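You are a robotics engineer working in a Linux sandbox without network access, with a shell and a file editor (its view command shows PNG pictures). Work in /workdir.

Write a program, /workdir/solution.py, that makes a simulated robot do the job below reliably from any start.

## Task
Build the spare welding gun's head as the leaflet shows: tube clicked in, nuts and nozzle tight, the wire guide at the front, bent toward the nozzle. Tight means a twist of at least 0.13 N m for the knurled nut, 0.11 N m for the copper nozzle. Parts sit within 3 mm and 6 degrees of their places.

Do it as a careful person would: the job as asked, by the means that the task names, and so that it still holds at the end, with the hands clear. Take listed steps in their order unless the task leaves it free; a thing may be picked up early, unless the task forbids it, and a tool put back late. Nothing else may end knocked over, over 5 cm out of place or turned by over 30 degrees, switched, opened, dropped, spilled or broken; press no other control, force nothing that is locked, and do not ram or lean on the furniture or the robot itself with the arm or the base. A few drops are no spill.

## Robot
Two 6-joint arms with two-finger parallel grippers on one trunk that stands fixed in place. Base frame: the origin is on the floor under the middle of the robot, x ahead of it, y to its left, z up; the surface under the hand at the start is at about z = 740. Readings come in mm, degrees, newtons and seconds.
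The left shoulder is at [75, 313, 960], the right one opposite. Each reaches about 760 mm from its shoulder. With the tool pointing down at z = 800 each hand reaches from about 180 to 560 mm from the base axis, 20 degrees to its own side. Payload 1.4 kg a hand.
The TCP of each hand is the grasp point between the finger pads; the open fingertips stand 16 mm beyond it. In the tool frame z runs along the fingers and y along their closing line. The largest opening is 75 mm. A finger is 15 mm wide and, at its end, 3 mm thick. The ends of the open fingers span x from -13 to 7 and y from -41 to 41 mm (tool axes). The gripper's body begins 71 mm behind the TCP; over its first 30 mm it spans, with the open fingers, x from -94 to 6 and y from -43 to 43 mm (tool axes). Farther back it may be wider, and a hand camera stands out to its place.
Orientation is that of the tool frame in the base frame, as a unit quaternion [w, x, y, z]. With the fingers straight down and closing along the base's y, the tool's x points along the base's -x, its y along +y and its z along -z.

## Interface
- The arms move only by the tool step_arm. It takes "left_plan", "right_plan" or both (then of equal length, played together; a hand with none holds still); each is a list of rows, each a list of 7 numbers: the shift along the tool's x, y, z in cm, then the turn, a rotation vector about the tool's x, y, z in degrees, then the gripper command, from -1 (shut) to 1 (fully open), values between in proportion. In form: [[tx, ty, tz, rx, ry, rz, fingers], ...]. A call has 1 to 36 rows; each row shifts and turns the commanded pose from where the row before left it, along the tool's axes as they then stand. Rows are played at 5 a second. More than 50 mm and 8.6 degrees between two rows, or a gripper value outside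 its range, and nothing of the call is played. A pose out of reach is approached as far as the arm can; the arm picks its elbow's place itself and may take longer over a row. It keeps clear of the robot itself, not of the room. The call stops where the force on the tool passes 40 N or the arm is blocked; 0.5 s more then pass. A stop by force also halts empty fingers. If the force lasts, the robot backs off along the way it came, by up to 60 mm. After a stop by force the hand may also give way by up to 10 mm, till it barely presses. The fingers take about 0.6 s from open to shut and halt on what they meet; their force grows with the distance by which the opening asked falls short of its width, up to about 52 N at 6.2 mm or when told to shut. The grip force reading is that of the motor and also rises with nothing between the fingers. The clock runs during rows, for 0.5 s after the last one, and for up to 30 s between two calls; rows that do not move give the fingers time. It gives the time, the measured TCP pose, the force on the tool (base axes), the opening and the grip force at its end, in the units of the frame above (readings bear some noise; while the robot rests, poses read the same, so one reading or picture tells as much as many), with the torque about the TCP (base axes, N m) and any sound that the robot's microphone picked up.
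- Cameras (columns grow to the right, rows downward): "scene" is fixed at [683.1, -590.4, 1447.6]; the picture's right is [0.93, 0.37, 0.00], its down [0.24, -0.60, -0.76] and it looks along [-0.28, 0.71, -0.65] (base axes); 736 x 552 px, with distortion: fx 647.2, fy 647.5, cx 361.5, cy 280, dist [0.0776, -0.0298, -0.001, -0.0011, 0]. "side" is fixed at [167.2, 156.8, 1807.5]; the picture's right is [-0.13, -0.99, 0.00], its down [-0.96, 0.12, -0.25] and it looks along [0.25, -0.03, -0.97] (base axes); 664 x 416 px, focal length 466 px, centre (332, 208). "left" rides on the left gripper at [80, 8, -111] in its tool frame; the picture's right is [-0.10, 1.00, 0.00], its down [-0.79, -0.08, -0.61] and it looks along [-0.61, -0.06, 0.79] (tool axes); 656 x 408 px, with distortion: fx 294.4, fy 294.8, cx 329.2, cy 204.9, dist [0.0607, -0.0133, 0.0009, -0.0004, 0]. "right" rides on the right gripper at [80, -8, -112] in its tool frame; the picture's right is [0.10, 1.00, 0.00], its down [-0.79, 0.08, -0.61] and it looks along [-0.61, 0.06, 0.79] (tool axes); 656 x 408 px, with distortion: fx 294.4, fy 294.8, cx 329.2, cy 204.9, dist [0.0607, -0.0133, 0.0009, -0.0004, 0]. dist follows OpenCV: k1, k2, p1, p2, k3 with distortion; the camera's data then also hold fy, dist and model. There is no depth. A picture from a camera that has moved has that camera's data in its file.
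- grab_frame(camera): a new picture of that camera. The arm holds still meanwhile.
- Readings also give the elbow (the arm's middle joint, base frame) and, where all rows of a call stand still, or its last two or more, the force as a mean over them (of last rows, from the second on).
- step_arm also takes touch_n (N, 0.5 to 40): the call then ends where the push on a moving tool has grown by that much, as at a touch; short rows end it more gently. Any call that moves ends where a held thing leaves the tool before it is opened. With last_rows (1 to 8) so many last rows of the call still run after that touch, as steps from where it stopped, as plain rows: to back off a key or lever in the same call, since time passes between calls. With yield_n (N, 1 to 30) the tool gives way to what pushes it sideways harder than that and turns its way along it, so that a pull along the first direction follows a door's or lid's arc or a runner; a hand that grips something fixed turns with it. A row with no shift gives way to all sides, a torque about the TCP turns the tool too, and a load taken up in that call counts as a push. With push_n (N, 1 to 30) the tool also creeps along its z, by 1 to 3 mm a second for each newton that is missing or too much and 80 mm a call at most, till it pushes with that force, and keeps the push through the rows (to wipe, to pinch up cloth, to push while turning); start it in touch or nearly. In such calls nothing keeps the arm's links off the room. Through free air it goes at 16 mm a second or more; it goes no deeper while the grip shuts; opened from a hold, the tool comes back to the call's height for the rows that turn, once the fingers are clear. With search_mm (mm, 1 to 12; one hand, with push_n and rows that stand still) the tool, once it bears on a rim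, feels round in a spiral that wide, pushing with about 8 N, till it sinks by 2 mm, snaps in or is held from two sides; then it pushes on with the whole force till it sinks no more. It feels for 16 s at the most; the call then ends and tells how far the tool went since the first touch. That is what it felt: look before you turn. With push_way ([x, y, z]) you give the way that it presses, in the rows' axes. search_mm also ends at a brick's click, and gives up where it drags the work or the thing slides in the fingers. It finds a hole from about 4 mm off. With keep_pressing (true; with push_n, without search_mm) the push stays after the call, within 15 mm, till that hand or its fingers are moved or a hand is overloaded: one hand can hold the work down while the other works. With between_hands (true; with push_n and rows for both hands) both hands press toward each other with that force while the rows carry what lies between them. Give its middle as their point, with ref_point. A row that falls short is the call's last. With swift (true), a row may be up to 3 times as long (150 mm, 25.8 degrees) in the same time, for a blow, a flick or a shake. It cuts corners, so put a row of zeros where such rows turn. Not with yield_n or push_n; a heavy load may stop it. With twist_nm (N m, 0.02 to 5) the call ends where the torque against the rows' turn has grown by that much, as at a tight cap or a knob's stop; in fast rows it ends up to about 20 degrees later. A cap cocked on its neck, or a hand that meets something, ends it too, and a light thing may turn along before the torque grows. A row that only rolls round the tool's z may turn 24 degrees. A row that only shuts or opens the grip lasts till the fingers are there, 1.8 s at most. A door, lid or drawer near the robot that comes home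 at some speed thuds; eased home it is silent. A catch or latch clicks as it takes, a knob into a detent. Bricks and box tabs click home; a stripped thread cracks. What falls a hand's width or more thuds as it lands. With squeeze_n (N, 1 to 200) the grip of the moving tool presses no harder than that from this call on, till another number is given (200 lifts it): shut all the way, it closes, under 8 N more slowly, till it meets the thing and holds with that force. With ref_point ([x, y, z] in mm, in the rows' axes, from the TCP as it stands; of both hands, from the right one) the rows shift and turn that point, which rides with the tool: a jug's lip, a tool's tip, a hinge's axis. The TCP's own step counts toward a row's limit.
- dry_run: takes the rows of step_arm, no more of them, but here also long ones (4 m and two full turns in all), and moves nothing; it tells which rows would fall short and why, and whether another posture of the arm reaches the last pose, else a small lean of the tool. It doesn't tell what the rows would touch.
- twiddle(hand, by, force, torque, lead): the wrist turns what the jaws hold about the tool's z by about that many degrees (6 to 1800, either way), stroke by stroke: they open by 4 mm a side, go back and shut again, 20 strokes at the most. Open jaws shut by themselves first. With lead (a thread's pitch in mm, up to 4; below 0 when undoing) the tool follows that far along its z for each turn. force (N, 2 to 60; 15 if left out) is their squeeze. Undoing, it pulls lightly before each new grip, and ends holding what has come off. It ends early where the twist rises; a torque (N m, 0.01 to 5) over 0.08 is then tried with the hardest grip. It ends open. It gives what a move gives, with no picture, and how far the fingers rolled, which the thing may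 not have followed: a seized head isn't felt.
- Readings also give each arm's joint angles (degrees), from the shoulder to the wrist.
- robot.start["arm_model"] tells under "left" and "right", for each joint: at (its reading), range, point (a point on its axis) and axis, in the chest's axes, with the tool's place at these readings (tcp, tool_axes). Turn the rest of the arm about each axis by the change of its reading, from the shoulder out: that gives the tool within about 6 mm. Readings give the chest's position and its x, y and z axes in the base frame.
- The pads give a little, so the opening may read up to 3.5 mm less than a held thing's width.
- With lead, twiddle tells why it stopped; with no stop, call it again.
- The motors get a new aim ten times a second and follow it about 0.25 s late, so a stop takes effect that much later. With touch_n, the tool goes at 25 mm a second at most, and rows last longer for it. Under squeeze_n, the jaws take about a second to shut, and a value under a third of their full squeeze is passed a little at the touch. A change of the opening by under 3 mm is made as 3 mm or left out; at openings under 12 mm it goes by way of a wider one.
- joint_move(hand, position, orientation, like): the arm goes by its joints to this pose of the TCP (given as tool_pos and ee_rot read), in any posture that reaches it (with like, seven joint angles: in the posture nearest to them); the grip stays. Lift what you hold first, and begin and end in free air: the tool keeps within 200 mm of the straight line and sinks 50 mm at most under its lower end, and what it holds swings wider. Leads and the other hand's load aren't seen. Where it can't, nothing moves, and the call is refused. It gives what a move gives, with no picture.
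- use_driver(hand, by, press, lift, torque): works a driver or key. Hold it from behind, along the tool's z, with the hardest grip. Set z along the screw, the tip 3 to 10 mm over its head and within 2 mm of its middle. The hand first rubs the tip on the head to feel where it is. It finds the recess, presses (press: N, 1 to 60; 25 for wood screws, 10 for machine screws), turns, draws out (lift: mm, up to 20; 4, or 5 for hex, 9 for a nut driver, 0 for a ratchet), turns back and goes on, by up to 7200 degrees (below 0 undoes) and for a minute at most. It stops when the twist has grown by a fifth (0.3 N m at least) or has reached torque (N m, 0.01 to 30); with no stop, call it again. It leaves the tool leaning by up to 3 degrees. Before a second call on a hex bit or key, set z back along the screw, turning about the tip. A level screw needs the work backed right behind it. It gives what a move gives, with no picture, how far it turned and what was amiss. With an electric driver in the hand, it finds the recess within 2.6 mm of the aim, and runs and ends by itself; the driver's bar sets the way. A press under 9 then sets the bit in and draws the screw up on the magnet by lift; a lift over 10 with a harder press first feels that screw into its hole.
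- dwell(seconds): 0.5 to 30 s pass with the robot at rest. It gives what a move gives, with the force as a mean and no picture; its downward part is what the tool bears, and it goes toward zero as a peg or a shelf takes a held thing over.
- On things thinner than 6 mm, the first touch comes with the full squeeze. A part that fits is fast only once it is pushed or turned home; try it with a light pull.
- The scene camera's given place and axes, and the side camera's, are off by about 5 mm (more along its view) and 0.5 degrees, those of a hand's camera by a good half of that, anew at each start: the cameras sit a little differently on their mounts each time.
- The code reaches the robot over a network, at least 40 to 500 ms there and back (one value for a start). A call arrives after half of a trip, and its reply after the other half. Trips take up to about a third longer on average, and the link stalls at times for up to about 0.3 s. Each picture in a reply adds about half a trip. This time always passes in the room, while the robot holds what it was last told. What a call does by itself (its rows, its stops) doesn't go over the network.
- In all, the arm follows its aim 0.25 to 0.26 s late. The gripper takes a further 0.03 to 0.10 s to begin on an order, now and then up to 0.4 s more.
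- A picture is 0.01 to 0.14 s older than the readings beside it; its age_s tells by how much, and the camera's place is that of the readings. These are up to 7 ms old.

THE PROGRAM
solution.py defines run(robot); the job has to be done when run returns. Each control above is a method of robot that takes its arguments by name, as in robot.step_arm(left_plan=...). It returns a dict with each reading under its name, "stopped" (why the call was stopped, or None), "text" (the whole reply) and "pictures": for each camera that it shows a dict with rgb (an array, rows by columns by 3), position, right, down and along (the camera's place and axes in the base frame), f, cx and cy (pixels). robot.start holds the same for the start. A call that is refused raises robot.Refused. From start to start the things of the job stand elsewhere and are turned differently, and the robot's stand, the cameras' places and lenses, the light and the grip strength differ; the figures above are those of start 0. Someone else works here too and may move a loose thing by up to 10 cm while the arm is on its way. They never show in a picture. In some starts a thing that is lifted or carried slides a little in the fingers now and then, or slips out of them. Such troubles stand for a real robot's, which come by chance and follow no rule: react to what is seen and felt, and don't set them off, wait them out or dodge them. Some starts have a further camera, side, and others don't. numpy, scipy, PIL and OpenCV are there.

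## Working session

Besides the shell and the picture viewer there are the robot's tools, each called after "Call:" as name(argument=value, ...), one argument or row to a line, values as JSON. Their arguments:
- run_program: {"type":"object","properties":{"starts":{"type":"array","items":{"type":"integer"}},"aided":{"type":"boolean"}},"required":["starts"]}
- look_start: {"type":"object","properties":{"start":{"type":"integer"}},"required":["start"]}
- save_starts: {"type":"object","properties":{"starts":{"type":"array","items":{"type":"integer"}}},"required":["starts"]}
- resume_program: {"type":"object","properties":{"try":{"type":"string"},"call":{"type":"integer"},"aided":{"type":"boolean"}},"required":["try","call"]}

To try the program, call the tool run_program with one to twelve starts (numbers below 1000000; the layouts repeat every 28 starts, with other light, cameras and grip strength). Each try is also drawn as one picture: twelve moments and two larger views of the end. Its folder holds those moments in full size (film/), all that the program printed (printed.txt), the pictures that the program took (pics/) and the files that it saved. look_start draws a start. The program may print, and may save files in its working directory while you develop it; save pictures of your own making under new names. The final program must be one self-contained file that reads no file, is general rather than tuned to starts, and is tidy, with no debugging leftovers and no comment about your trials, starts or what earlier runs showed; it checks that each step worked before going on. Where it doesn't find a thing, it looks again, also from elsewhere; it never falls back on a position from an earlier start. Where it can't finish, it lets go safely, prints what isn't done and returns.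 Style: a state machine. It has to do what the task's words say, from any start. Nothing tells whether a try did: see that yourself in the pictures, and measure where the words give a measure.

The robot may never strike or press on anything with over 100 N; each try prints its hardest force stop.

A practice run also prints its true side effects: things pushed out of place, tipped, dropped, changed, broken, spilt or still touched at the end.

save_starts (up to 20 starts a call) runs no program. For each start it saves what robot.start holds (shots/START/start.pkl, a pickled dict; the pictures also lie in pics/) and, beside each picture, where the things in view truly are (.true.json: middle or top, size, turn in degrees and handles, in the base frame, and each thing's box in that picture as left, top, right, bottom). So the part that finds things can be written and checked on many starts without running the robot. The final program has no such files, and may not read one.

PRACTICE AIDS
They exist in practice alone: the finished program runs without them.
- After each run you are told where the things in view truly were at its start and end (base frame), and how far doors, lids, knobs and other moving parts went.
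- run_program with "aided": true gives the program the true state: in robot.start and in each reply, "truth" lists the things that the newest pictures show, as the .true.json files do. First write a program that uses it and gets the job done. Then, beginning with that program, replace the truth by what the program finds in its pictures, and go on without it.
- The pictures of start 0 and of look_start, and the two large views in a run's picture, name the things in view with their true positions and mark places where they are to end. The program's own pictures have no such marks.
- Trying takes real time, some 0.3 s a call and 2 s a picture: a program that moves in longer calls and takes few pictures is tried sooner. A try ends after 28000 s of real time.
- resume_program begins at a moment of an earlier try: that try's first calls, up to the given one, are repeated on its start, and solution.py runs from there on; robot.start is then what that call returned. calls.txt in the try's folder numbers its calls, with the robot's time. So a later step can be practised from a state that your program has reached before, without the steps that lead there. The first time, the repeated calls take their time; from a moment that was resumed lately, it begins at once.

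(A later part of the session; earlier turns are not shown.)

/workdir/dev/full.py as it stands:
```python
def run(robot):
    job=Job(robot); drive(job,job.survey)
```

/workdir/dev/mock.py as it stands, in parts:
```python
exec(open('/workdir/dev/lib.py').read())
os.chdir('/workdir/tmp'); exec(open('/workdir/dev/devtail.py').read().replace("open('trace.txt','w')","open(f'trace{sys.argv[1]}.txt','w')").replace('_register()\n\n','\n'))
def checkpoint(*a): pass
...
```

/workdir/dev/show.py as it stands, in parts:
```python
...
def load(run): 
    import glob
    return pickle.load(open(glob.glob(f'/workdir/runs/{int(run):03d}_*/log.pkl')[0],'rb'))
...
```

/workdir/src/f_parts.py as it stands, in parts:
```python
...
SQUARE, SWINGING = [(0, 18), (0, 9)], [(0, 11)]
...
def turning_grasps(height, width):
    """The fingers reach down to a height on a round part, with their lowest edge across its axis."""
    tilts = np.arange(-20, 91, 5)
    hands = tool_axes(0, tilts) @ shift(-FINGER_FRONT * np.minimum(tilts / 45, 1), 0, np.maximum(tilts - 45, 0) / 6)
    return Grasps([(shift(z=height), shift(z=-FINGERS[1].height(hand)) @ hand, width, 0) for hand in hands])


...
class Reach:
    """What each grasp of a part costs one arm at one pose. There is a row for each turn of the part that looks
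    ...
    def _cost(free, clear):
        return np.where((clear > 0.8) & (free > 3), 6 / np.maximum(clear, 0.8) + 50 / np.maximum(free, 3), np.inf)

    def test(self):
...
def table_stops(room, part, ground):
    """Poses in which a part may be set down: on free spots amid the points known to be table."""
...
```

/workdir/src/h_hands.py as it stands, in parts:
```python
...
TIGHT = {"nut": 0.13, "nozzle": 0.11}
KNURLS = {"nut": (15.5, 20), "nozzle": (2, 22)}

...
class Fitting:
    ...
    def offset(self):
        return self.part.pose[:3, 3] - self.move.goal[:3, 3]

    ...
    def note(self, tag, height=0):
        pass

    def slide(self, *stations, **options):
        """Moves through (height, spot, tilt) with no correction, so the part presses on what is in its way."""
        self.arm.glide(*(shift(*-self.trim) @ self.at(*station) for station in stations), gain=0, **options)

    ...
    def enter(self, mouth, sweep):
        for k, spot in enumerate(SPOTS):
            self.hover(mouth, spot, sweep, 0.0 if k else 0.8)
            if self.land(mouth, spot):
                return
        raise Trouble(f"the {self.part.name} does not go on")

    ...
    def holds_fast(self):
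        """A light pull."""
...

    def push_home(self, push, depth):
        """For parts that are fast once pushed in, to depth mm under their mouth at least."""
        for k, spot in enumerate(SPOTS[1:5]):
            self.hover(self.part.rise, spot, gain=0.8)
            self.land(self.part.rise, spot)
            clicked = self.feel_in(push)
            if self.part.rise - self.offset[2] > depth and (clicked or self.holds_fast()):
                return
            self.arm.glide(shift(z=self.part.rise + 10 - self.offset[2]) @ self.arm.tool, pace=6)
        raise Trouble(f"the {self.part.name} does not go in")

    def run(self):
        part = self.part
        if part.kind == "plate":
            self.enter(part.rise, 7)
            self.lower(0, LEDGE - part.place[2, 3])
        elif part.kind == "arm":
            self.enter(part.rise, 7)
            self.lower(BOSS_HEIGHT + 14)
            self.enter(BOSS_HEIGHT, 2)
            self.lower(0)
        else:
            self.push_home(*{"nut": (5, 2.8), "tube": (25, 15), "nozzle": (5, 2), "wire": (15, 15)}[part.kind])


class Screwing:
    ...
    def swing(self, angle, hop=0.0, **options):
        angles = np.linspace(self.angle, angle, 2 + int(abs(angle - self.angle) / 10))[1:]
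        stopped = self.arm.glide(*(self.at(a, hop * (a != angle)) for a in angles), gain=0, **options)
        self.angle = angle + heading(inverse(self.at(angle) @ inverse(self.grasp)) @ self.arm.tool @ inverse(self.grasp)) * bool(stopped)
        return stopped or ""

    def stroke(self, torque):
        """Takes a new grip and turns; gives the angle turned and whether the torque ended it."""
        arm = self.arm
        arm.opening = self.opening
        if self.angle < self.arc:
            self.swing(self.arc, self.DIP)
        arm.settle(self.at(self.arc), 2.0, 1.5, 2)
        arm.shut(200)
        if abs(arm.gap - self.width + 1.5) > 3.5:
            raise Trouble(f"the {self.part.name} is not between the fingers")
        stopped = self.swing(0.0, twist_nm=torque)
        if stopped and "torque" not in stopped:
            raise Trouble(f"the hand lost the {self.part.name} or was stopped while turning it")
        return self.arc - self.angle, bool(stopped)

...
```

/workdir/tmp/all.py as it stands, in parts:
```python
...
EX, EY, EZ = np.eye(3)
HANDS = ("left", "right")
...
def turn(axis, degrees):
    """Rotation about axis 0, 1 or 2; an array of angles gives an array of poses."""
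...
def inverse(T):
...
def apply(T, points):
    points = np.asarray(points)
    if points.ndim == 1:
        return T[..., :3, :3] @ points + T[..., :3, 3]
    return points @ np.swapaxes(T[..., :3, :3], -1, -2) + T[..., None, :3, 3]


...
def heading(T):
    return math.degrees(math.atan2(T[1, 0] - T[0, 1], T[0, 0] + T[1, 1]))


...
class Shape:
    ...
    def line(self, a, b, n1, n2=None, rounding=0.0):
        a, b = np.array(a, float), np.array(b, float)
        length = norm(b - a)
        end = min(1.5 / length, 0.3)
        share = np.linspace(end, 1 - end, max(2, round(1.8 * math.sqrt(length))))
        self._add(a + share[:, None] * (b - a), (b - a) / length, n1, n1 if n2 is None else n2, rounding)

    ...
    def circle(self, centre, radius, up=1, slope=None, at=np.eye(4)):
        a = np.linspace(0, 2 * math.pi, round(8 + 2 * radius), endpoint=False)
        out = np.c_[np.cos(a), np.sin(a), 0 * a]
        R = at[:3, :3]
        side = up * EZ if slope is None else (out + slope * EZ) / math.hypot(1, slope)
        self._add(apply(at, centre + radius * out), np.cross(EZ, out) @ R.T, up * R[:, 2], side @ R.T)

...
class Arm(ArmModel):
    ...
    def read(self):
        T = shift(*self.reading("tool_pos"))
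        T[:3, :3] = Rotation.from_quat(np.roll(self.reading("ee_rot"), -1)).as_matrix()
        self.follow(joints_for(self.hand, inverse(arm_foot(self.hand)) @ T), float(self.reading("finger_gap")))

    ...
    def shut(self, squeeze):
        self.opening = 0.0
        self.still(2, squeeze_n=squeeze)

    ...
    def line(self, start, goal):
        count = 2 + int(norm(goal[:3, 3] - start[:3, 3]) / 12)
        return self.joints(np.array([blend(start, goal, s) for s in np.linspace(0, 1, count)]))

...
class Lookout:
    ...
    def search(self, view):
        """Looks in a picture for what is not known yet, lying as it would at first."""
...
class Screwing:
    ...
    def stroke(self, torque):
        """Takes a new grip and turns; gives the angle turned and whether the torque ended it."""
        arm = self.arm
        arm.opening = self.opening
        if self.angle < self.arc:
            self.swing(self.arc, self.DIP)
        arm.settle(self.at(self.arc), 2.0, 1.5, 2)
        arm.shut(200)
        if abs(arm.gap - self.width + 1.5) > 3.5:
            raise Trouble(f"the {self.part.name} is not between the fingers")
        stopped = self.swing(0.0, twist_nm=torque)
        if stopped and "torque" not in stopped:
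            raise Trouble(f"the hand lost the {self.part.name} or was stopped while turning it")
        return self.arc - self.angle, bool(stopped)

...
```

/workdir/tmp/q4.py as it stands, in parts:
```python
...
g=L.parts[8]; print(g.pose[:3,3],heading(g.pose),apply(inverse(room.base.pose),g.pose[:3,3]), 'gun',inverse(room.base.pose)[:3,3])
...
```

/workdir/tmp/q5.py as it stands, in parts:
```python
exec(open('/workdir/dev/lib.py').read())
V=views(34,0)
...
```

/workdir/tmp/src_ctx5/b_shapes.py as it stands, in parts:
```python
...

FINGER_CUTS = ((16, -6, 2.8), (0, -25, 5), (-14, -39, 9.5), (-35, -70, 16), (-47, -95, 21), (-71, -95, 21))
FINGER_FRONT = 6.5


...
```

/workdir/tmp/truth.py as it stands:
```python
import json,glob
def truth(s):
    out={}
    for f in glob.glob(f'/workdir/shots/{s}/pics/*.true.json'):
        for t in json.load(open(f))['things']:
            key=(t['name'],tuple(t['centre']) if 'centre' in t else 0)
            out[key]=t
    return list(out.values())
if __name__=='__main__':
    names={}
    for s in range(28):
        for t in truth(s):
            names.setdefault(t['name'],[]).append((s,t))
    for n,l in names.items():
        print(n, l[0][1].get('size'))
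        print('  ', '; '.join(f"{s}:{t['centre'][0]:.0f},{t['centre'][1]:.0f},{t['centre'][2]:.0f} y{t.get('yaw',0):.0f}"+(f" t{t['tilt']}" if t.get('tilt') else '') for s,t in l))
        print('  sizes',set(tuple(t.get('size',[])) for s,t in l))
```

View /workdir/tmp/a.png

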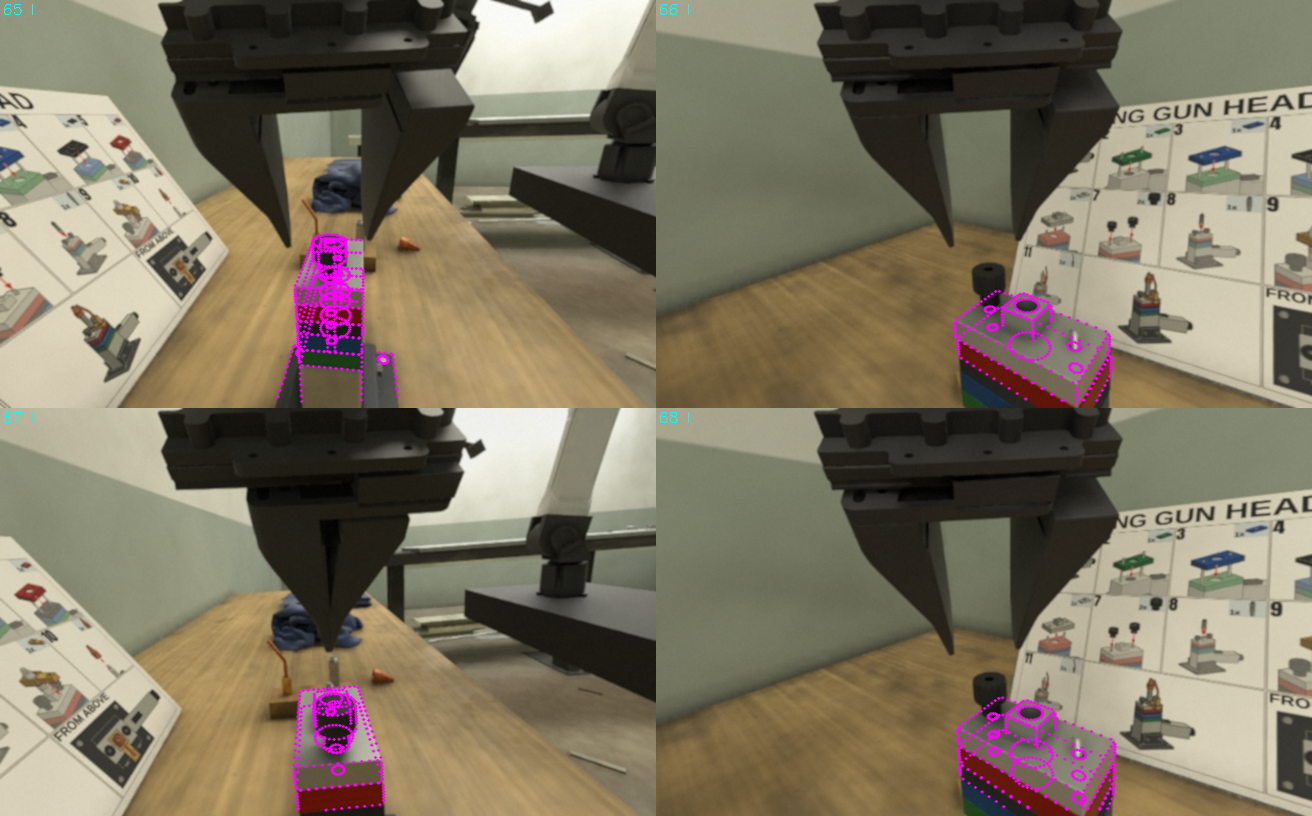

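```bash
cd /workdir; cat > tmp/q6.py <<'E'
exec(open('/workdir/dev/lib.py').read())
import re
im=np.full((900,1200,3),255,np.uint8)
def px(x,z,ox): return (int(ox+x*14),int(300+z*14))
for ox in (300,900):
    P=[(6.5,-14),(6.5,16),(-6,16),(-25,0)]
    cv2.polylines(im,[np.array([px(*p,ox) for p in P])],False,(0,0,0),1)
    for x in range(-20,16,5):
        for z in range(-10,21,5): cv2.circle(im,px(x,z,ox),1,(0,0,0),-1)
for run,ox in ((32,300),(34,900)):
  for f in sorted(glob.glob(f'/workdir/runs/0{run}_start*/log.pkl')):
    L=pickle.load(open(f,'rb')); T=open(f.replace('log.pkl','trace.txt')).read()
    h=re.search(r'screwing (\w+)',T)[1]; i=HANDS.index(h); c0=int(re.search(r'checkpoint 5s call (\d+)',T)[1])
    tops=[(int(m[2]),float(m[1])) for m in re.finditer(r'inspect \[\S+ \S+ (\S+) .*\n== checkpoint 5s call (\d+)',T)]
    turned=0; last=None
    for k,e in enumerate(L):
        if e['call']<=c0: continue
        t=[t for t in tops if t[0]<=e['call']][-1]
        if t!=last: last=t; turned=0
        gap=float((re.search(h+r'_finger_gap: (.*)',e['text']) or [0,0])[1])
        if 'squeeze_n' in e['kw']:
            top=139+20.9+max(t[1]-turned*0.8/360,0); A=L[k-1]['tool'][i]; p=apply(inverse(A),(-26,0,top)); d=inverse(A)[:3,:3]@(-EZ)
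            n=L[k+1]; g2=float((re.search(h+r'_finger_gap: (.*)',n['text']) or [0,0])[1])
            col=(255,0,0) if gap<15 else (255,160,0) if g2<15 else (0,160,0)
            cv2.line(im,px(p[0],p[2],ox),px(p[0]+d[0]*11.4,p[2]+d[2]*11.4,ox),col,1); cv2.circle(im,px(p[0],p[2],ox),3,col,-1)
            if run==34: print(f[14:26],e['call'],p,'gap',gap,g2,'moved',(inverse(A)@e['tool'][i])[:3,3])
        if 'twist_nm' in e['kw']: turned+=125
cv2.imwrite('tmp/a.png',im[100:700,:,::-1])
E
python tmp/q6.py | awk '{print}' | cut -c1-120 | sed -n '1,200p' | grep -E "start0|start14"
```

```text
034_start0/l 262 [ 6.15 -0.59 -1.04] gap 18.2 17.9 moved [ 0.33 -0.2  -0.78]
034_start0/l 266 [6.12 0.38 0.12] gap 18.2 17.9 moved [1.32 0.21 0.22]
034_start0/l 269 [ 5.08  0.28 -0.4 ] gap 17.9 17.9 moved [ 0.45 -0.07  0.23]
034_start0/l 272 [ 4.71 -0.05  0.07] gap 18.2 17.9 moved [-0.09 -0.17 -0.04]
034_start0/l 275 [ 5.02 -0.51 -0.36] gap 17.9 17.9 moved [ 0.23 -0.85 -0.16]
034_start0/l 279 [ 5.76  0.66 -0.16] gap 17.6 0.0 moved [-0.16  0.55 -0.16]
034_start0/l 292 [ 6.76 -1.69  1.15] gap 17.9 17.9 moved [-0.9  -0.3  -0.43]
034_start0/l 295 [ 9.39 -0.63  1.95] gap 0.0 0.0 moved [-4.09 -0.71  1.25]
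034_start0/l 310 [7.36 0.59 2.35] gap 17.9 17.9 moved [-0.71  2.3  -0.3 ]
034_start0/l 314 [7.72 0.91 1.14] gap 16.0 0.0 moved [-0.68  1.08 -0.11]
034_start0/l 327 [6.72 0.83 2.41] gap 18.2 18.2 moved [0.13 2.25 0.16]
034_start0/l 330 [7.57 0.03 0.82] gap 0.0 0.0 moved [-6.49 -0.86  0.99]
034_start0/l 342 [6.77 0.07 2.27] gap 17.9 17.9 moved [0.4  1.49 0.78]
034_start0/l 347 [8.15 0.   2.55] gap 16.0 0.0 moved [-0.36  0.17  0.15]
034_start0/l 360 [8.17 0.6  3.26] gap 17.9 16.6 moved [-0.05  1.6   0.49]
034_start0/l 363 [ 8.97 -0.85  1.5 ] gap 0.0 0.0 moved [-4.1  -0.94  0.9 ]
034_start0/l 375 [ 8.09 -0.92  2.39] gap 17.9 17.9 moved [ 0.36  0.43 -0.21]
034_start0/l 379 [ 7.94 -0.51  2.49] gap 0.0 0.0 moved [-5.72 -1.85  1.33]
034_start0/l 391 [8.19 0.06 3.31] gap 17.9 17.9 moved [0.86 1.46 0.75]
034_start0/l 395 [ 8.3  -0.26  2.45] gap 16.0 0.0 moved [-0.51  0.2   0.14]
034_start14/ 219 [ 5.66 -0.23  0.26] gap 18.3 18.3 moved [0.55 0.71 0.28]
034_start14/ 223 [ 5.77 -0.21  0.4 ] gap 18.0 18.0 moved [0.42 0.   0.08]
034_start14/ 227 [6.19 1.09 2.35] gap 18.0 18.0 moved [0.26 0.99 0.02]
034_start14/ 230 [4.45 0.15 2.3 ] gap 18.3 18.0 moved [ 0.37  0.19 -0.15]
034_start14/ 233 [ 5.45 -1.53  2.27] gap 18.0 18.0 moved [-0.03 -1.41  0.  ]
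034_start14/ 237 [5.6  0.78 3.11] gap 18.0 18.0 moved [-0.64  0.7  -0.2 ]
034_start14/ 240 [6.12 0.98 2.59] gap 18.0 18.0 moved [0.07 0.9  0.27]
034_start14/ 243 [6.71 0.5  2.58] gap 18.0 18.0 moved [0.18 0.5  0.43]
034_start14/ 246 [ 6.74 -0.81  2.81] gap 17.7 0.0 moved [-0.56 -0.8  -0.09]
034_start14/ 261 [7.53 0.32 2.06] gap 16.2 0.0 moved [-2.31  1.19 -1.68]
034_start14/ 274 [ 6.48 -1.53  1.78] gap 18.0 18.0 moved [-0.61 -0.3   0.33]
034_start14/ 278 [ 7.05 -0.5   3.33] gap 0.0 0.0 moved [-6.34 -0.22  1.88]
034_start14/ 290 [7.76 0.87 2.77] gap 18.0 18.0 moved [0.55 1.5  0.28]
034_start14/ 294 [ 7.41 -0.2   1.94] gap 15.7 0.0 moved [-1.95 -0.31  0.16]
034_start14/ 307 [5.75 0.33 2.8 ] gap 18.3 18.3 moved [0.8  0.79 0.97]
034_start14/ 312 [7.23 0.17 4.04] gap 15.9 0.0 moved [-1.65  0.2  -0.26]
034_start14/ 328 [ 7.97 -0.21  4.52] gap 0.0 0.0 moved [-6.22 -0.11  0.3 ]
034_start14/ 342 [8.09 0.49 3.85] gap 16.2 0.0 moved [-0.82  0.89  0.56]
034_start14/ 355 [8.74 0.37 3.44] gap 18.0 18.0 moved [ 0.5  1.3 -0.3]
034_start14/ 358 [ 7.95 -0.57  3.08] gap 0.0 0.0 moved [-5.6   0.08  1.15]
034_start14/ 371 [7.57 0.16 3.69] gap 18.0 18.0 moved [0.16 1.09 0.06]
034_start14/ 374 [9.02 0.01 2.85] gap 0.0 0.0 moved [-5.57  0.2   0.03]
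```

View /workdir/tmp/a.png

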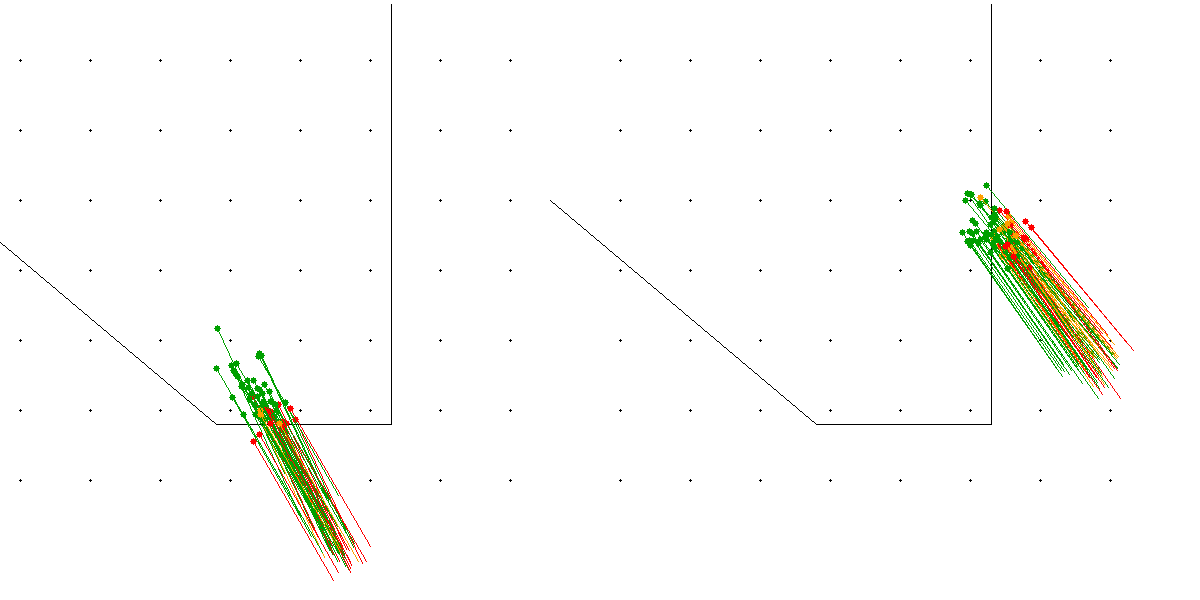

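```bash
cd /workdir; python - <<'E'
def sub(f,a,b):
    s=open(f).read(); assert s.count(a)==1,(f,a,s.count(a)); open(f,'w').write(s.replace(a,b))
sub('src/b_shapes.py','''FINGER_CUTS = ((16, -6, 2.8),''','''FINGER_FRONT, FINGER_TIP = 6.5, 16.0
FINGER_CUTS = ((FINGER_TIP, -6, 2.8),''')
sub('src/b_shapes.py','''FINGER_FRONT = 6.5
''','')
sub('src/f_parts.py',"np.maximum(tilts - 45, 0) / 6)","np.maximum(tilts - 45, 0) / 6 - FINGER_TIP)")
f='src/h_hands.py'
sub(f,'''    def push_home(self, push, depth):
        """For parts that are fast once pushed in, to depth mm under their mouth at least."""''','''    def push_home(self, push):
        """For parts that are fast once pushed in."""''')
sub(f,"if self.part.rise - self.offset[2] > depth and (clicked or self.holds_fast()):","if self.offset[2] < 3 and (clicked or self.holds_fast()):")
sub(f,'''    def run(self):
        part = self.part
''','''    def start_thread(self):
        """Presses a threaded part on and gives it its first turn."""
        mouth, turned = self.part.rise, ((0, 0), (0, 0, -12))
        self.enter(mouth, 7)
        self.slide((mouth - 24,), (mouth - 24, *turned), pace=4, spin=2)
        self.note("turned")
        self.slide((mouth, *turned), pace=4)
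        self.note("eased")

    def run(self):
        part = self.part
''')
sub(f,'''        else:
            self.push_home(*{"nut": (5, 2.8), "tube": (25, 15), "nozzle": (5, 2), "wire": (15, 15)}[part.kind])
''','''        elif part.kind in TIGHT:
            self.start_thread()
        else:
            self.push_home(PUSHES[part.kind])
''')
sub(f,'''KNURLS =''','''PUSHES = {"tube": 25, "wire": 18}
KNURLS =''')
sub(f,"stopped = self.swing(0.0, twist_nm=torque)","stopped = self.swing(0.0, -6.0, twist_nm=torque)")
sub(f,'''        angles = np.linspace(self.angle, angle,''','''        """Moves round the part's axis, higher by hop on the way."""
        angles = np.linspace(self.angle, angle,''')
E
sed -i '/^pts=g.shape/,$d' tmp/q4.py; cat >> tmp/q4.py <<'E'
print(r.costs.min(0)[ks].round(1))
for P in table_stops(room,g,L.ground):
    s=Reach(arm,g,g.grasps,P,10,SQUARE[:1]); a=s.costs.min(0)[ks].min().round(1); s.test()
    if np.isfinite(a): print(P[:2,3],round(heading(P)),a,s.costs.min(0)[ks].min().round(1))
E
python tmp/q4.py | tail -32 | cut -c1-400
```

```text
goal right 332 65 [(np.float64(20.3), np.float64(17.7), 50, [-0.0, -10.0, 6.0]), (np.float64(20.3), np.float64(17.7), 50, [-0.0, -9.0, 5.0]), (np.float64(20.3), np.float64(17.7), 50, [-0.0, -7.0, 3.0]), (np.float64(20.4), np.float64(17.7), 50, [-0.0, -14.0, 11.0])]
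[('gun', [0.0, 0.0, 0.0]), ('leaflet', [50.0, 231.0, 0.0]), ('block', [250.0, 20.0, 0.0]), ('stand', [0.0, 0.0, 0.0]), ('collimator lens', [0.0, 0.0, 82.0]), ('focus lens', [0.0, 0.0, 94.0]), ('seal frame', [0.0, 0.0, 106.0]), ('cover glass', [0.0, 0.0, 115.0]), ('front plate', [0.0, 0.0, 127.0]), ('knurled nut', [-26.0, 0.0, 139.0]), ('knurled nut', [26.0, 0.0, 139.0]), ('scale tube', [0.0, 0.0, 
[3217 3218 3219 3224 3225 3226 3231 3232 3233] [(np.int64(5), [-12.0, 2.0000000000000013, 9.0]), (np.int64(5), [-12.0, 2.0000000000000013, 9.0]), (np.int64(5), [-12.0, 2.0000000000000013, 9.0]), (np.int64(5), [-12.0, 2.0000000000000013, 9.0]), (np.int64(5), [-12.0, 2.0000000000000013, 9.0]), (np.int64(5), [-12.0, 2.0000000000000013, 9.0]), (np.int64(5), [-12.0, 2.0000000000000013, 9.0]), (np.int64
[12.6 10.1  9.   9.8  8.4  7.9 10.7  9.   9. ]
[ 155. -120.] 120 4.5 inf
[ 155. -120.] 140 2.3 inf
[ 155. -120.] 160 2.3 inf
[ 155. -120.] 180 2.4 inf
[ 155. -120.] -160 2.4 inf
[ 155. -120.] -140 2.4 inf
[ 155. -120.] -120 2.4 inf
[ 155. -120.] -100 2.3 inf
[ 155. -120.] -80 2.2 inf
[ 155. -120.] -60 2.4 inf
[ 155. -120.] -40 4.5 inf
[ -55. -135.] 180 4.7 inf
[ -55. -135.] -160 3.7 inf
[ -55. -135.] -140 3.4 inf
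[ -55. -135.] -120 3.4 inf
[ -55. -135.] -100 3.7 inf
[ -55. -135.] -80 4.7 inf
[ 125. -135.] 120 6.2 inf
[ 125. -135.] 140 2.5 inf
[ 125. -135.] 160 2.2 inf
[ 125. -135.] 180 2.3 inf
[ 125. -135.] -160 2.4 inf
[ 125. -135.] -140 2.4 inf
[ 125. -135.] -120 2.3 inf
[ 125. -135.] -100 2.2 inf
[ 125. -135.] -80 2.3 inf
[ 125. -135.] -60 2.4 inf
[ 125. -135.] -40 3.6 inf
```

```bash
cd /workdir; python - <<'E'
def sub(f,a,b):
    s=open(f).read(); assert s.count(a)==1,(f,a,s.count(a)); open(f,'w').write(s.replace(a,b))
sub('src/f_parts.py','''        return np.where((clear > 0.8) & (free > 3), 6 / np.maximum(clear, 0.8) + 50 / np.maximum(free, 3), np.inf)
''','''        """Grazing something is a last resort."""
        cost = 6 / np.maximum(clear, 0.8) + (clear < 0.8) * (35 - 10 * clear) + 50 / np.maximum(free, 3)
        return np.where((clear > -1.5) & (free > 3), cost, np.inf)
''')
E
export OMP_NUM_THREADS=1; python dev/mock.py 22; grep -E "width" tmp/trace22.txt | tail -6; dev/mk.sh full.py; (python dev/mock.py $(seq 0 13) > tmp/m1.txt 2>&1 &) ; (python dev/mock.py $(seq 14 27) > tmp/m2.txt 2>&1 &)
```

```text
22 ['end: calls 248 t=512.4000000000015 real=57 todo 0']
  left width 20 open 38 skew 0 tilt 20->20 tcp [-0.0 -3.2 22.1] FIT at [-96.0 -46.0 0.0] lean 0
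  left width 15 open 33 skew 0 tilt 35->35 tcp [-1.2 -1.2 48.9] FIT at [250.0 -15.0 7.5] lean 0
  right width 58.9 open 75 skew 0.0 tilt 20->20 tcp [7.4 -15.7 20.4] STAGE [125.0 -135.0] at [149.3 28.8 0.0] lean 0
  left width 17.7 open 36 skew 0.0 tilt 20->20 tcp [-0.0 -37.4 20.4] FIT at [125.0 -135.0 0.0] lean 0
  left width 22 open 40 skew 0 tilt 25->25 tcp [-7.4 -4.3 20.7] FIT at [227.0 -70.0 0.0] lean 0
  right width 12.5 open 30 skew 0 tilt 45->45 tcp [-0.0 -12.7 38.9] FIT at [250.0 54.6 8.0] lean 0
2024 solution.py
```

Call:
run_program(
  starts=[0,14,3,21],
  aided=true,
)

```text
start 0: the program ran to its end; ended at 1246 s after 562 calls; force stops 0; side effects: none; picture: runs/035_start0/film.png
truly, at the start (base frame, mm): collimator lens middle [354.0, 302.0, 746.0], turned 110.0 degrees; focus lens middle [538.0, 261.0, 746.0], turned 149.0 degrees; seal frame middle [503.0, 400.0, 744.0], turned 180.0 degrees; cover glass middle [614.0, 359.0, 746.0], turned 39.0 degrees; front plate middle [368.0, 173.0, 752.0], turned -41.0 degrees; guide arm middle [563.0, 161.0, 746.0], turned 60.0 degrees; wire guide middle [561.0, -182.0, 800.0], turned -90.0 degrees; knurled nut middle [448.0, 187.0, 750.0], turned -75.0 degrees; knurled nut middle [378.0, 87.0, 750.0], turned 177.0 degrees; scale tube middle [483.0, -182.0, 783.0], turned -90.0 degrees; copper nozzle middle [397.0, -244.0, 749.0], turned 171.0 degrees; blue work t-shirt middle [496.0, -558.0, 777.0], its own corners (two of the hem, then the upper outer ends) [[398.0, -598.0, 742.0], [491.0, -525.0, 743.0], [405.0, -445.0, 741.0], [448.0, -615.0, 741.0]], the middle of its top edge [603.0, -456.0, 742.0], 14% lying open
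truly, at the end (base frame, mm): collimator lens middle [498.0, 68.0, 828.0], turned -90.0 degrees; focus lens middle [498.0, 68.0, 840.0], turned 90.0 degrees; seal frame middle [498.0, 68.0, 850.0], turned 90.0 degrees; cover glass middle [498.0, 68.0, 861.0], turned -90.0 degrees; front plate middle [498.0, 68.0, 879.0], turned -90.0 degrees; guide arm middle [563.0, 161.0, 746.0], turned 60.0 degrees; wire guide middle [561.0, -182.0, 800.0], turned -90.0 degrees; knurled nut middle [498.0, 42.0, 889.0], turned -78.0 degrees; knurled nut middle [498.0, 94.0, 889.0], turned 32.0 degrees; scale tube middle [419.0, -68.0, 748.0], turned -8.0 degrees; copper nozzle middle [397.0, -244.0, 749.0], turned 171.0 degrees; blue work t-shirt middle [496.0, -558.0, 777.0], its own corners (two of the hem, then the upper outer ends) [[398.0, -598.0, 742.0], [491.0, -525.0, 743.0], [405.0, -445.0, 741.0], [448.0, -615.0, 741.0]], the middle of its top edge [603.0, -456.0, 742.0], 14% lying open
The collimator lens is in its place.
The focus lens is in its place.
The seal frame is in its place.
The cover glass is in its place.
The front plate is in its place.
The knurled nut is in its place.
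The knurled nut is in its place.
[398] Trouble in check: the scale tube does not sit in its place.
[455] Trouble in fit: the scale tube does not go in.
[467] Trouble in approach: the scale tube is not where it was.
[473] Trouble in check: the scale tube does not sit in its place.
[478] Trouble in approach: the scale tube is not where it was.
[538] Trouble in fit: the scale tube does not go in.
[550] Trouble in approach: the scale tube is not where it was.
[556] Trouble in check: the scale tube does not sit in its place.
[561] Trouble in approach: the scale tube is not where it was.
Not done: scale tube.
Not done: guide arm.
Not done: copper nozzle.
Not done: wire guide.
end: calls 562 t=1246.4 real=2207 todo 4

start 14: the program ran to its end; ended at 417 s after 208 calls; force stops 0; side effects: none; picture: runs/035_start14/film.png
truly, at the start (base frame, mm): collimator lens middle [397.0, -111.0, 746.0], turned -1.0 degrees; focus lens middle [591.0, 60.0, 746.0], turned -155.0 degrees; seal frame middle [619.0, -79.0, 744.0], turned 155.0 degrees; cover glass middle [485.0, 61.0, 746.0], turned -47.0 degrees; front plate middle [525.0, 230.0, 752.0], turned 168.0 degrees; guide arm middle [439.0, -186.0, 746.0], turned -116.0 degrees; wire guide middle [561.0, -332.0, 800.0], turned -90.0 degrees; knurled nut middle [373.0, 48.0, 750.0], turned 120.0 degrees; knurled nut middle [347.0, -61.0, 750.0], turned -91.0 degrees; scale tube middle [483.0, -332.0, 783.0], turned -90.0 degrees; copper nozzle middle [410.0, -246.0, 758.0], turned -96.0 degrees
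truly, at the end (base frame, mm): collimator lens middle [498.0, -82.0, 828.0], turned 90.0 degrees; focus lens middle [498.0, -83.0, 840.0], turned -90.0 degrees; seal frame middle [498.0, -82.0, 850.0], turned -89.0 degrees; cover glass middle [498.0, -82.0, 861.0], turned -89.0 degrees; front plate middle [498.0, -82.0, 879.0], turned 91.0 degrees; guide arm middle [439.0, -186.0, 746.0], turned -116.0 degrees; wire guide middle [561.0, -332.0, 800.0], turned -90.0 degrees; knurled nut middle [373.0, 48.0, 750.0], turned 120.0 degrees; knurled nut middle [347.0, -61.0, 750.0], turned -91.0 degrees; scale tube middle [483.0, -332.0, 783.0], turned -90.0 degrees; copper nozzle middle [410.0, -246.0, 758.0], turned -96.0 degrees
The collimator lens is in its place.
The focus lens is in its place.
The seal frame is in its place.
The cover glass is in its place.
[164] Trouble in check: the front plate does not sit in its place.
[170] Trouble in approach: the front plate is not where it was.
[185] Trouble in approach: no clear way for the right arm.
[188] Trouble in approach: no clear way for the right arm.
[191] Trouble in approach: no clear way for the right arm.
[196] Trouble in approach: the front plate is not where it was.
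[201] Trouble in plan: neither hand can take the front plate.
[204] Trouble in plan: neither hand can take the front plate.
[207] Trouble in plan: neither hand can take the front plate.
Not done: front plate.
Not done: knurled nut.
Not done: knurled nut.
Not done: scale tube.
Not done: guide arm.
Not done: copper nozzle.
Not done: wire guide.
end: calls 208 t=417.2 real=565 todo 7

start 3: the program ran to its end; ended at 1311 s after 630 calls; force stops 0; side effects: gh nut1 is still touched; picture: runs/035_start3/film.png
truly, at the start (base frame, mm): collimator lens middle [618.0, 73.0, 746.0], turned 21.0 degrees; focus lens middle [476.0, 317.0, 746.0], turned -155.0 degrees; seal frame middle [366.0, 237.0, 744.0], turned -48.0 degrees; cover glass middle [568.0, 288.0, 746.0], turned -80.0 degrees; front plate middle [542.0, 188.0, 752.0], turned -142.0 degrees; guide arm middle [370.0, -335.0, 746.0], turned -24.0 degrees; wire guide middle [561.0, -232.0, 800.0], turned -90.0 degrees; knurled nut middle [461.0, 181.0, 750.0], turned -27.0 degrees; knurled nut middle [379.0, 61.0, 750.0], turned -77.0 degrees; scale tube middle [483.0, -232.0, 783.0], turned -90.0 degrees; copper nozzle middle [321.0, -225.0, 758.0], turned -104.0 degrees
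truly, at the end (base frame, mm): collimator lens middle [498.0, 18.0, 828.0], turned -90.0 degrees; focus lens middle [498.0, 18.0, 840.0], turned 90.0 degrees; seal frame middle [498.0, 18.0, 850.0], turned -90.0 degrees; cover glass middle [498.0, 18.0, 861.0], turned -90.0 degrees; front plate middle [498.0, 18.0, 879.0], turned 90.0 degrees; guide arm middle [370.0, -335.0, 746.0], turned -24.0 degrees; wire guide middle [561.0, -232.0, 800.0], turned -90.0 degrees; knurled nut middle [498.0, -8.0, 889.0], turned -23.0 degrees; knurled nut middle [498.0, 44.0, 889.0], turned 134.0 degrees; scale tube middle [405.0, 133.0, 748.0], turned -13.0 degrees; copper nozzle middle [321.0, -225.0, 758.0], turned -104.0 degrees; gun leaflet middle [779.0, 7.0, 873.0], turned -89.0 degrees
The collimator lens is in its place.
The focus lens is in its place.
The seal frame is in its place.
The cover glass is in its place.
[184] Trouble in fit: the front plate sticks on its way down.
The front plate is in its place.
The knurled nut is in its place.
The knurled nut is in its place.
[513] Trouble in fit: the scale tube does not go in.
[526] Trouble in approach: the scale tube is not where it was.
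[534] Trouble in check: the scale tube does not sit in its place.
[540] Trouble in approach: the scale tube is not where it was.
[555] Trouble in find: the left arm was stopped on its way.
[560] Trouble in find: the right arm was stopped on its way.
[626] Trouble in find: the scale tube was not found.
[627] Trouble in recover: joint_move was refused: it found no way there; nothing moved.
[628] Trouble in recover: joint_move was refused: it found no way there; nothing moved.
Not done: scale tube.
Not done: guide arm.
Not done: copper nozzle.
Not done: wire guide.
end: calls 630 t=1311.3 real=2479 todo 4

start 21: the program ran to its end; ended at 1948 s after 803 calls; force stops 0; side effects: none; picture: runs/035_start21/film.png
truly, at the start (base frame, mm): collimator lens middle [316.0, 280.0, 746.0], turned -18.0 degrees; focus lens middle [439.0, 274.0, 746.0], turned 78.0 degrees; seal frame middle [633.0, 351.0, 744.0], turned 35.0 degrees; cover glass middle [577.0, 234.0, 746.0], turned -142.0 degrees; front plate middle [634.0, -41.0, 752.0], turned -178.0 degrees; guide arm middle [452.0, -95.0, 746.0], turned 55.0 degrees; wire guide middle [561.0, -182.0, 800.0], turned -90.0 degrees; knurled nut middle [286.0, 205.0, 750.0], turned -54.0 degrees; knurled nut middle [451.0, -37.0, 750.0], turned -50.0 degrees; scale tube middle [483.0, -182.0, 783.0], turned -90.0 degrees; copper nozzle middle [300.0, -133.0, 758.0], turned -92.0 degrees; blue work t-shirt middle [496.0, -559.0, 777.0], its own corners (two of the hem, then the upper outer ends) [[397.0, -599.0, 742.0], [490.0, -525.0, 743.0], [405.0, -445.0, 741.0], [448.0, -615.0, 741.0]], the middle of its top edge [603.0, -456.0, 742.0], 14% lying open
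truly, at the end (base frame, mm): collimator lens middle [498.0, 67.0, 828.0], turned 90.0 degrees; focus lens middle [498.0, 67.0, 840.0], turned -90.0 degrees; seal frame middle [498.0, 67.0, 850.0], turned -90.0 degrees; cover glass middle [498.0, 67.0, 861.0], turned 90.0 degrees; front plate middle [498.0, 67.0, 879.0], turned -90.0 degrees; guide arm middle [483.0, 68.0, 886.0], turned -90.0 degrees; wire guide middle [332.0, 144.0, 755.0], turned -40.0 degrees; knurled nut middle [498.0, 94.0, 889.0], turned -12.0 degrees; knurled nut middle [498.0, 42.0, 889.0], turned -142.0 degrees; scale tube middle [498.0, 67.0, 908.0], turned -17.0 degrees; copper nozzle middle [498.0, 67.0, 954.0], turned -68.0 degrees; blue work t-shirt middle [496.0, -559.0, 777.0], its own corners (two of the hem, then the upper outer ends) [[397.0, -599.0, 742.0], [490.0, -525.0, 743.0], [405.0, -445.0, 741.0], [448.0, -615.0, 741.0]], the middle of its top edge [603.0, -456.0, 742.0], 14% lying open
The collimator lens is in its place.
The focus lens is in its place.
The seal frame is in its place.
The cover glass is in its place.
The front plate is in its place.
The knurled nut is in its place.
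The knurled nut is in its place.
The scale tube is in its place.
The guide arm is in its place.
The copper nozzle is in its place.
[614] Trouble in fit: the wire guide does not go in.
[626] Trouble in approach: the wire guide is not where it was.
[636] Trouble in check: the wire guide does not sit in its place.
[642] Trouble in approach: the wire guide is not where it was.
[657] Trouble in fit: no clear way for the left arm.
[660] Trouble in set_down: no clear way for the left arm.
[663] Trouble in set_down: no clear way for the left arm.
[724] Trouble in fit: the wire guide does not go in.
[795] Trouble in fit: the wire guide does not go in.
Not done: wire guide.
end: calls 803 t=1948.3 real=3353 todo 1
```

```bash
cd /workdir; cat tmp/m1.txt tmp/m2.txt | cut -c1-150 | grep -v "todo 0"; sed -n '/PLAN scale/,$p' runs/035_start0/trace.txt | cut -c1-200 | head -64
```

```text
[362] t=808 PLAN scale tube
  right width 15 open 33 skew 0 tilt 35->35 tcp [1.6 -0.4 48.9] FIT at [249.7 -14.8 8.0] lean 0
[362] t=808 APPROACH scale tube
   v64 gun q0.89 c0.87 n71; scal q0.83 c0.74 n93; guid q0.85 c0.64 n92; copp FAIL q0.02 c0.00 n35; wire q0.69 c0.90 n122
[365] t=818 TAKE scale tube
[373] t=827 FIT scale tube
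  [377] hover  off [-3.7 -2.2 3.0] rot [-0.4 -0.1 -0.1] lead [1.0 4.6 1.4] F [-5.8 -4.4 -2.1] v66 scal q0.78 c0.88 n90 [495.0, 70.0, 929.0] yaw -121.0 tilt 1 z [894.0, 965.0]
  [379] hover  off [-0.9 -1.7 0.0] rot [-0.6 -0.8 -0.2] lead [1.2 4.2 4.5] F [2.7 1.7 -0.4] v67 scal q0.76 c0.87 n91 [496.0, 68.0, 926.0] yaw -121.0 tilt 1 z [891.0, 962.0]
  [381] hover  off [0.1 0.9 2.9] rot [-0.1 -0.2 0.1] lead [0.7 3.5 4.7] F [2.9 2.3 0.9] v68 scal q0.76 c0.88 n90 [498.0, 67.0, 929.0] yaw -121.0 tilt 0 z [894.0, 965.0]
  [382] land   off [-0.3 0.8 -4.3] rot [0.1 0.2 0.3] lead [1.1 3.3 3.9] F [0.2 1.1 -1.0] 
  [383] search off [-3.2 3.7 -1.4] rot [2.9 4.9 1.3] lead [0.3 3.7 19.6] F [-1.0 -0.4 8.3] 
  [384] resync off [-3.6 3.1 0.8] rot [3.0 5.2 1.4] lead [0.2 0.6 -2.1] F [-4.4 -3.2 0.5] 
  [385] pull   off [-3.0 2.6 16.2] rot [2.8 4.9 1.2] lead [-0.1 1.2 4.4] F [-0.9 -0.4 -2.0] 
  [388] hover  off [1.4 -1.1 11.3] rot [-0.5 -0.7 -0.1] lead [-0.2 1.3 -2.3] F [0.4 -0.3 0.4] v69 scal q0.76 c0.90 n90 [496.0, 66.0, 938.0] yaw -122.0 tilt 3 z [902.0, 974.0]
  [390] hover  off [0.9 -1.6 0.3] rot [-0.6 -0.7 0.0] lead [1.0 1.4 3.9] F [-4.6 -3.1 -2.4] v70 scal q0.75 c0.90 n83 [497.0, 67.0, 926.0] yaw -122.0 tilt 3 z [890.0, 962.0]
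  [392] hover  off [2.9 -1.8 1.2] rot [-0.4 -0.5 0.0] lead [-0.3 2.4 5.4] F [1.5 2.2 0.8] v71 scal q0.78 c0.90 n83 [497.0, 65.0, 927.0] yaw -122.0 tilt 3 z [891.0, 963.0]
  [394] hover  off [2.3 0.3 4.1] rot [0.1 -0.2 -0.0] lead [-0.7 1.9 4.7] F [1.7 2.2 0.8] v72 scal q0.77 c0.88 n84 [499.0, 66.0, 930.0] yaw -122.0 tilt 2 z [894.0, 965.0]
  [395] land   off [0.7 1.9 0.4] rot [0.6 0.2 0.0] lead [-0.1 0.7 -0.8] F [1.4 2.6 2.8] 
   [396] stopped: stopped in row 3 (right hand): it sank and bears again, or is held from two sides (c=m)
   [396] !! heard: snap
  [396] search off [-3.6 0.6 -0.1] rot [1.5 1.8 0.1] lead [0.0 0.0 0.0] F [0.2 1.1 1.5] 
  [396] resync off [-3.6 0.6 -0.1] rot [1.5 1.8 0.1] lead [0.0 0.0 0.0] F [0.2 1.1 1.5] 
[397] t=882 CHECK scale tube
  inspect [-0.3 0.0 -3.0 -0.1 -0.7 0.0] v73 scal q0.68 c0.98 n78 [498.0, 68.0, 908.0] yaw -123.0 tilt 0 z [873.0, 944.0]
[398] TROUBLE the scale tube does not sit in its place
[398] t=882 RECOVER scale tube
[401] t=886 PLAN scale tube
  left width 15 open 33 skew 0 tilt 30->30 tcp [-0.9 -1.5 49.0] FIT at [-0.1 0.1 129.7] lean 1
[401] t=886 APPROACH scale tube
   v74 gun q0.76 c0.67 n38; coll q0.89 c0.29 n23; focu q0.85 c0.30 n37; seal q0.79 c0.65 n50; cove q0.79 c0.48 n50; fron q0.82 c0.80 n106; knur q0.69 c0.96 n80; knur q0.78 c0.94 n51; scal q0.67 c0.61 
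[404] t=896 TAKE scale tube
   [412] !! heard: pop
[413] t=906 FIT scale tube
  [417] hover  off [-0.2 1.6 9.0] rot [1.0 -0.5 0.2] lead [3.5 -0.3 0.3] F [-1.1 -0.2 0.3] v76 scal q0.67 c0.45 n86 [498.0, 69.0, 936.0] yaw -106.0 tilt 3 z [900.0, 972.0]
  [419] hover  off [0.4 0.9 5.4] rot [0.6 -0.8 0.1] lead [3.2 -0.3 0.5] F [0.8 -0.6 -0.1] v77 scal q0.72 c0.45 n84 [497.0, 69.0, 932.0] yaw -106.0 tilt 2 z [896.0, 968.0]
  [421] hover  off [1.2 -0.4 4.9] rot [0.2 -0.7 0.1] lead [2.9 -0.2 0.0] F [0.3 0.6 0.1] v78 scal q0.70 c0.43 n84 [496.0, 68.0, 932.0] yaw -106.0 tilt 1 z [896.0, 967.0]
  [423] hover  off [-1.3 -1.6 1.8] rot [-0.8 0.5 -0.0] lead [3.4 0.3 2.0] F [1.0 1.0 0.6] v79 scal q0.71 c0.47 n88 [497.0, 69.0, 929.0] yaw -106.0 tilt 0 z [893.0, 964.0]
  [424] land   off [0.3 -0.7 -7.1] rot [-0.6 0.4 -0.1] lead [3.0 0.5 4.5] F [1.8 -0.5 -0.4] 
  [425] search off [1.4 1.2 -1.6] rot [-1.7 1.2 0.8] lead [1.4 -2.4 17.0] F [-0.8 3.0 13.8] 
  [426] resync off [0.1 -0.2 0.8] rot [-1.8 1.2 0.9] lead [1.3 1.3 -2.4] F [1.6 -0.8 2.0] 
  [427] pull   off [0.1 0.1 18.1] rot [-2.1 1.3 1.0] lead [1.4 1.0 2.2] F [-2.0 1.2 -2.0] 
  [430] hover  off [1.1 -0.2 2.6] rot [0.1 -0.3 -0.0] lead [1.7 1.4 3.1] F [0.8 -1.5 0.7] v80 scal q0.70 c0.44 n85 [497.0, 67.0, 929.0] yaw -105.0 tilt 0 z [893.0, 964.0]
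  [431] land   off [2.2 0.6 -0.5] rot [0.2 -0.3 0.1] lead [0.7 0.6 -1.8] F [4.8 -2.1 1.4] 
  [432] search off [2.3 1.8 -1.9] rot [-1.3 0.9 0.8] lead [-0.4 -1.8 17.5] F [-4.0 4.2 12.8] 
  [433] resync off [1.0 0.5 0.8] rot [-1.4 1.0 0.8] lead [1.3 1.2 -2.6] F [1.1 -0.5 1.3] 
  [434] pull   off [0.5 0.3 18.4] rot [-1.5 1.2 0.8] lead [1.8 1.4 1.7] F [-3.5 0.7 -1.1] 
  [437] hover  off [-1.8 0.5 -0.1] rot [-1.0 0.6 -0.2] lead [1.3 0.5 5.3] F [2.5 -0.4 0.4] v81 scal q0.66 c0.48 n87 [499.0, 69.0, 926.0] yaw -105.0 tilt 1 z [891.0, 962.0]
  [439] hover  off [-0.9 0.3 4.0] rot [0.2 -0.4 -0.1] lead [1.5 1.3 4.7] F [2.4 -0.9 1.0] v82 scal q0.68 c0.47 n85 [498.0, 69.0, 930.0] yaw -105.0 tilt 0 z [894.0, 965.0]
  [441] land   off [-0.5 1.0 -4.5] rot [0.2 -0.3 -0.1] lead [1.5 1.0 0.7] F [-4.4 2.8 -2.4] 
  [442] search off [1.1 1.7 -1.4] rot [-1.7 -0.0 0.4] lead [-0.3 -1.4 15.6] F [-3.8 2.6 13.3] 
  [443] resync off [-0.4 1.0 1.3] rot [-1.9 0.1 0.7] lead [1.4 0.5 -2.7] F [0.7 -0.5 2.4] 
  [444] pull   off [-0.3 0.8 19.8] rot [-1.8 0.1 0.6] lead [1.6 0.9 0.8] F [-4.9 2.6 -3.0] 
  [447] hover  off [-2.1 -1.9 -0.0] rot [-1.7 0.8 -0.2] lead [2.0 0.1 4.5] F [3.5 -2.0 1.3] v83 scal q0.66 c0.51 n88 [497.0, 69.0, 926.0] yaw -105.0 tilt 2 z [891.0, 962.0]
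  [449] hover  off [0.4 -0.8 3.9] rot [0.4 -0.5 -0.1] lead [2.8 0.2 4.0] F [-2.8 1.5 -1.4] v84 scal q0.69 c0.44 n86 [497.0, 68.0, 930.0] yaw -105.0 tilt 0 z [894.0, 966.0]
  [451] land   off [0.5 -0.2 -2.8] rot [0.7 -0.3 -0.1] lead [1.4 -0.4 -1.7] F [1.5 0.5 0.2] 
  [452] search off [2.3 1.6 -1.3] rot [-1.0 0.2 0.6] lead [-0.8 -3.5 14.7] F [-2.7 3.1 13.7] 
  [453] resync off [1.3 -0.2 1.3] rot [-1.2 0.1 0.6] lead [1.1 1.7 -2.6] F [-1.9 0.1 -1.0] 
  [454] pull   off [1.0 0.8 19.4] rot [-1.2 0.2 0.7] lead [1.3 0.8 1.2] F [-3.1 1.9 -1.9] 
[455] TROUBLE the scale tube does not go in
[455] t=1027 RECOVER scale tube
[458] t=1030 SET_DOWN scale tube
[465] t=1041 PLAN scale tube
  left width 15 open 33 skew 0 tilt 60->30 tcp [1.5 -0.9 51.0] FIT at [170.0 -90.0 42.7] lean 90
[465] t=1041 APPROACH scale tube
```

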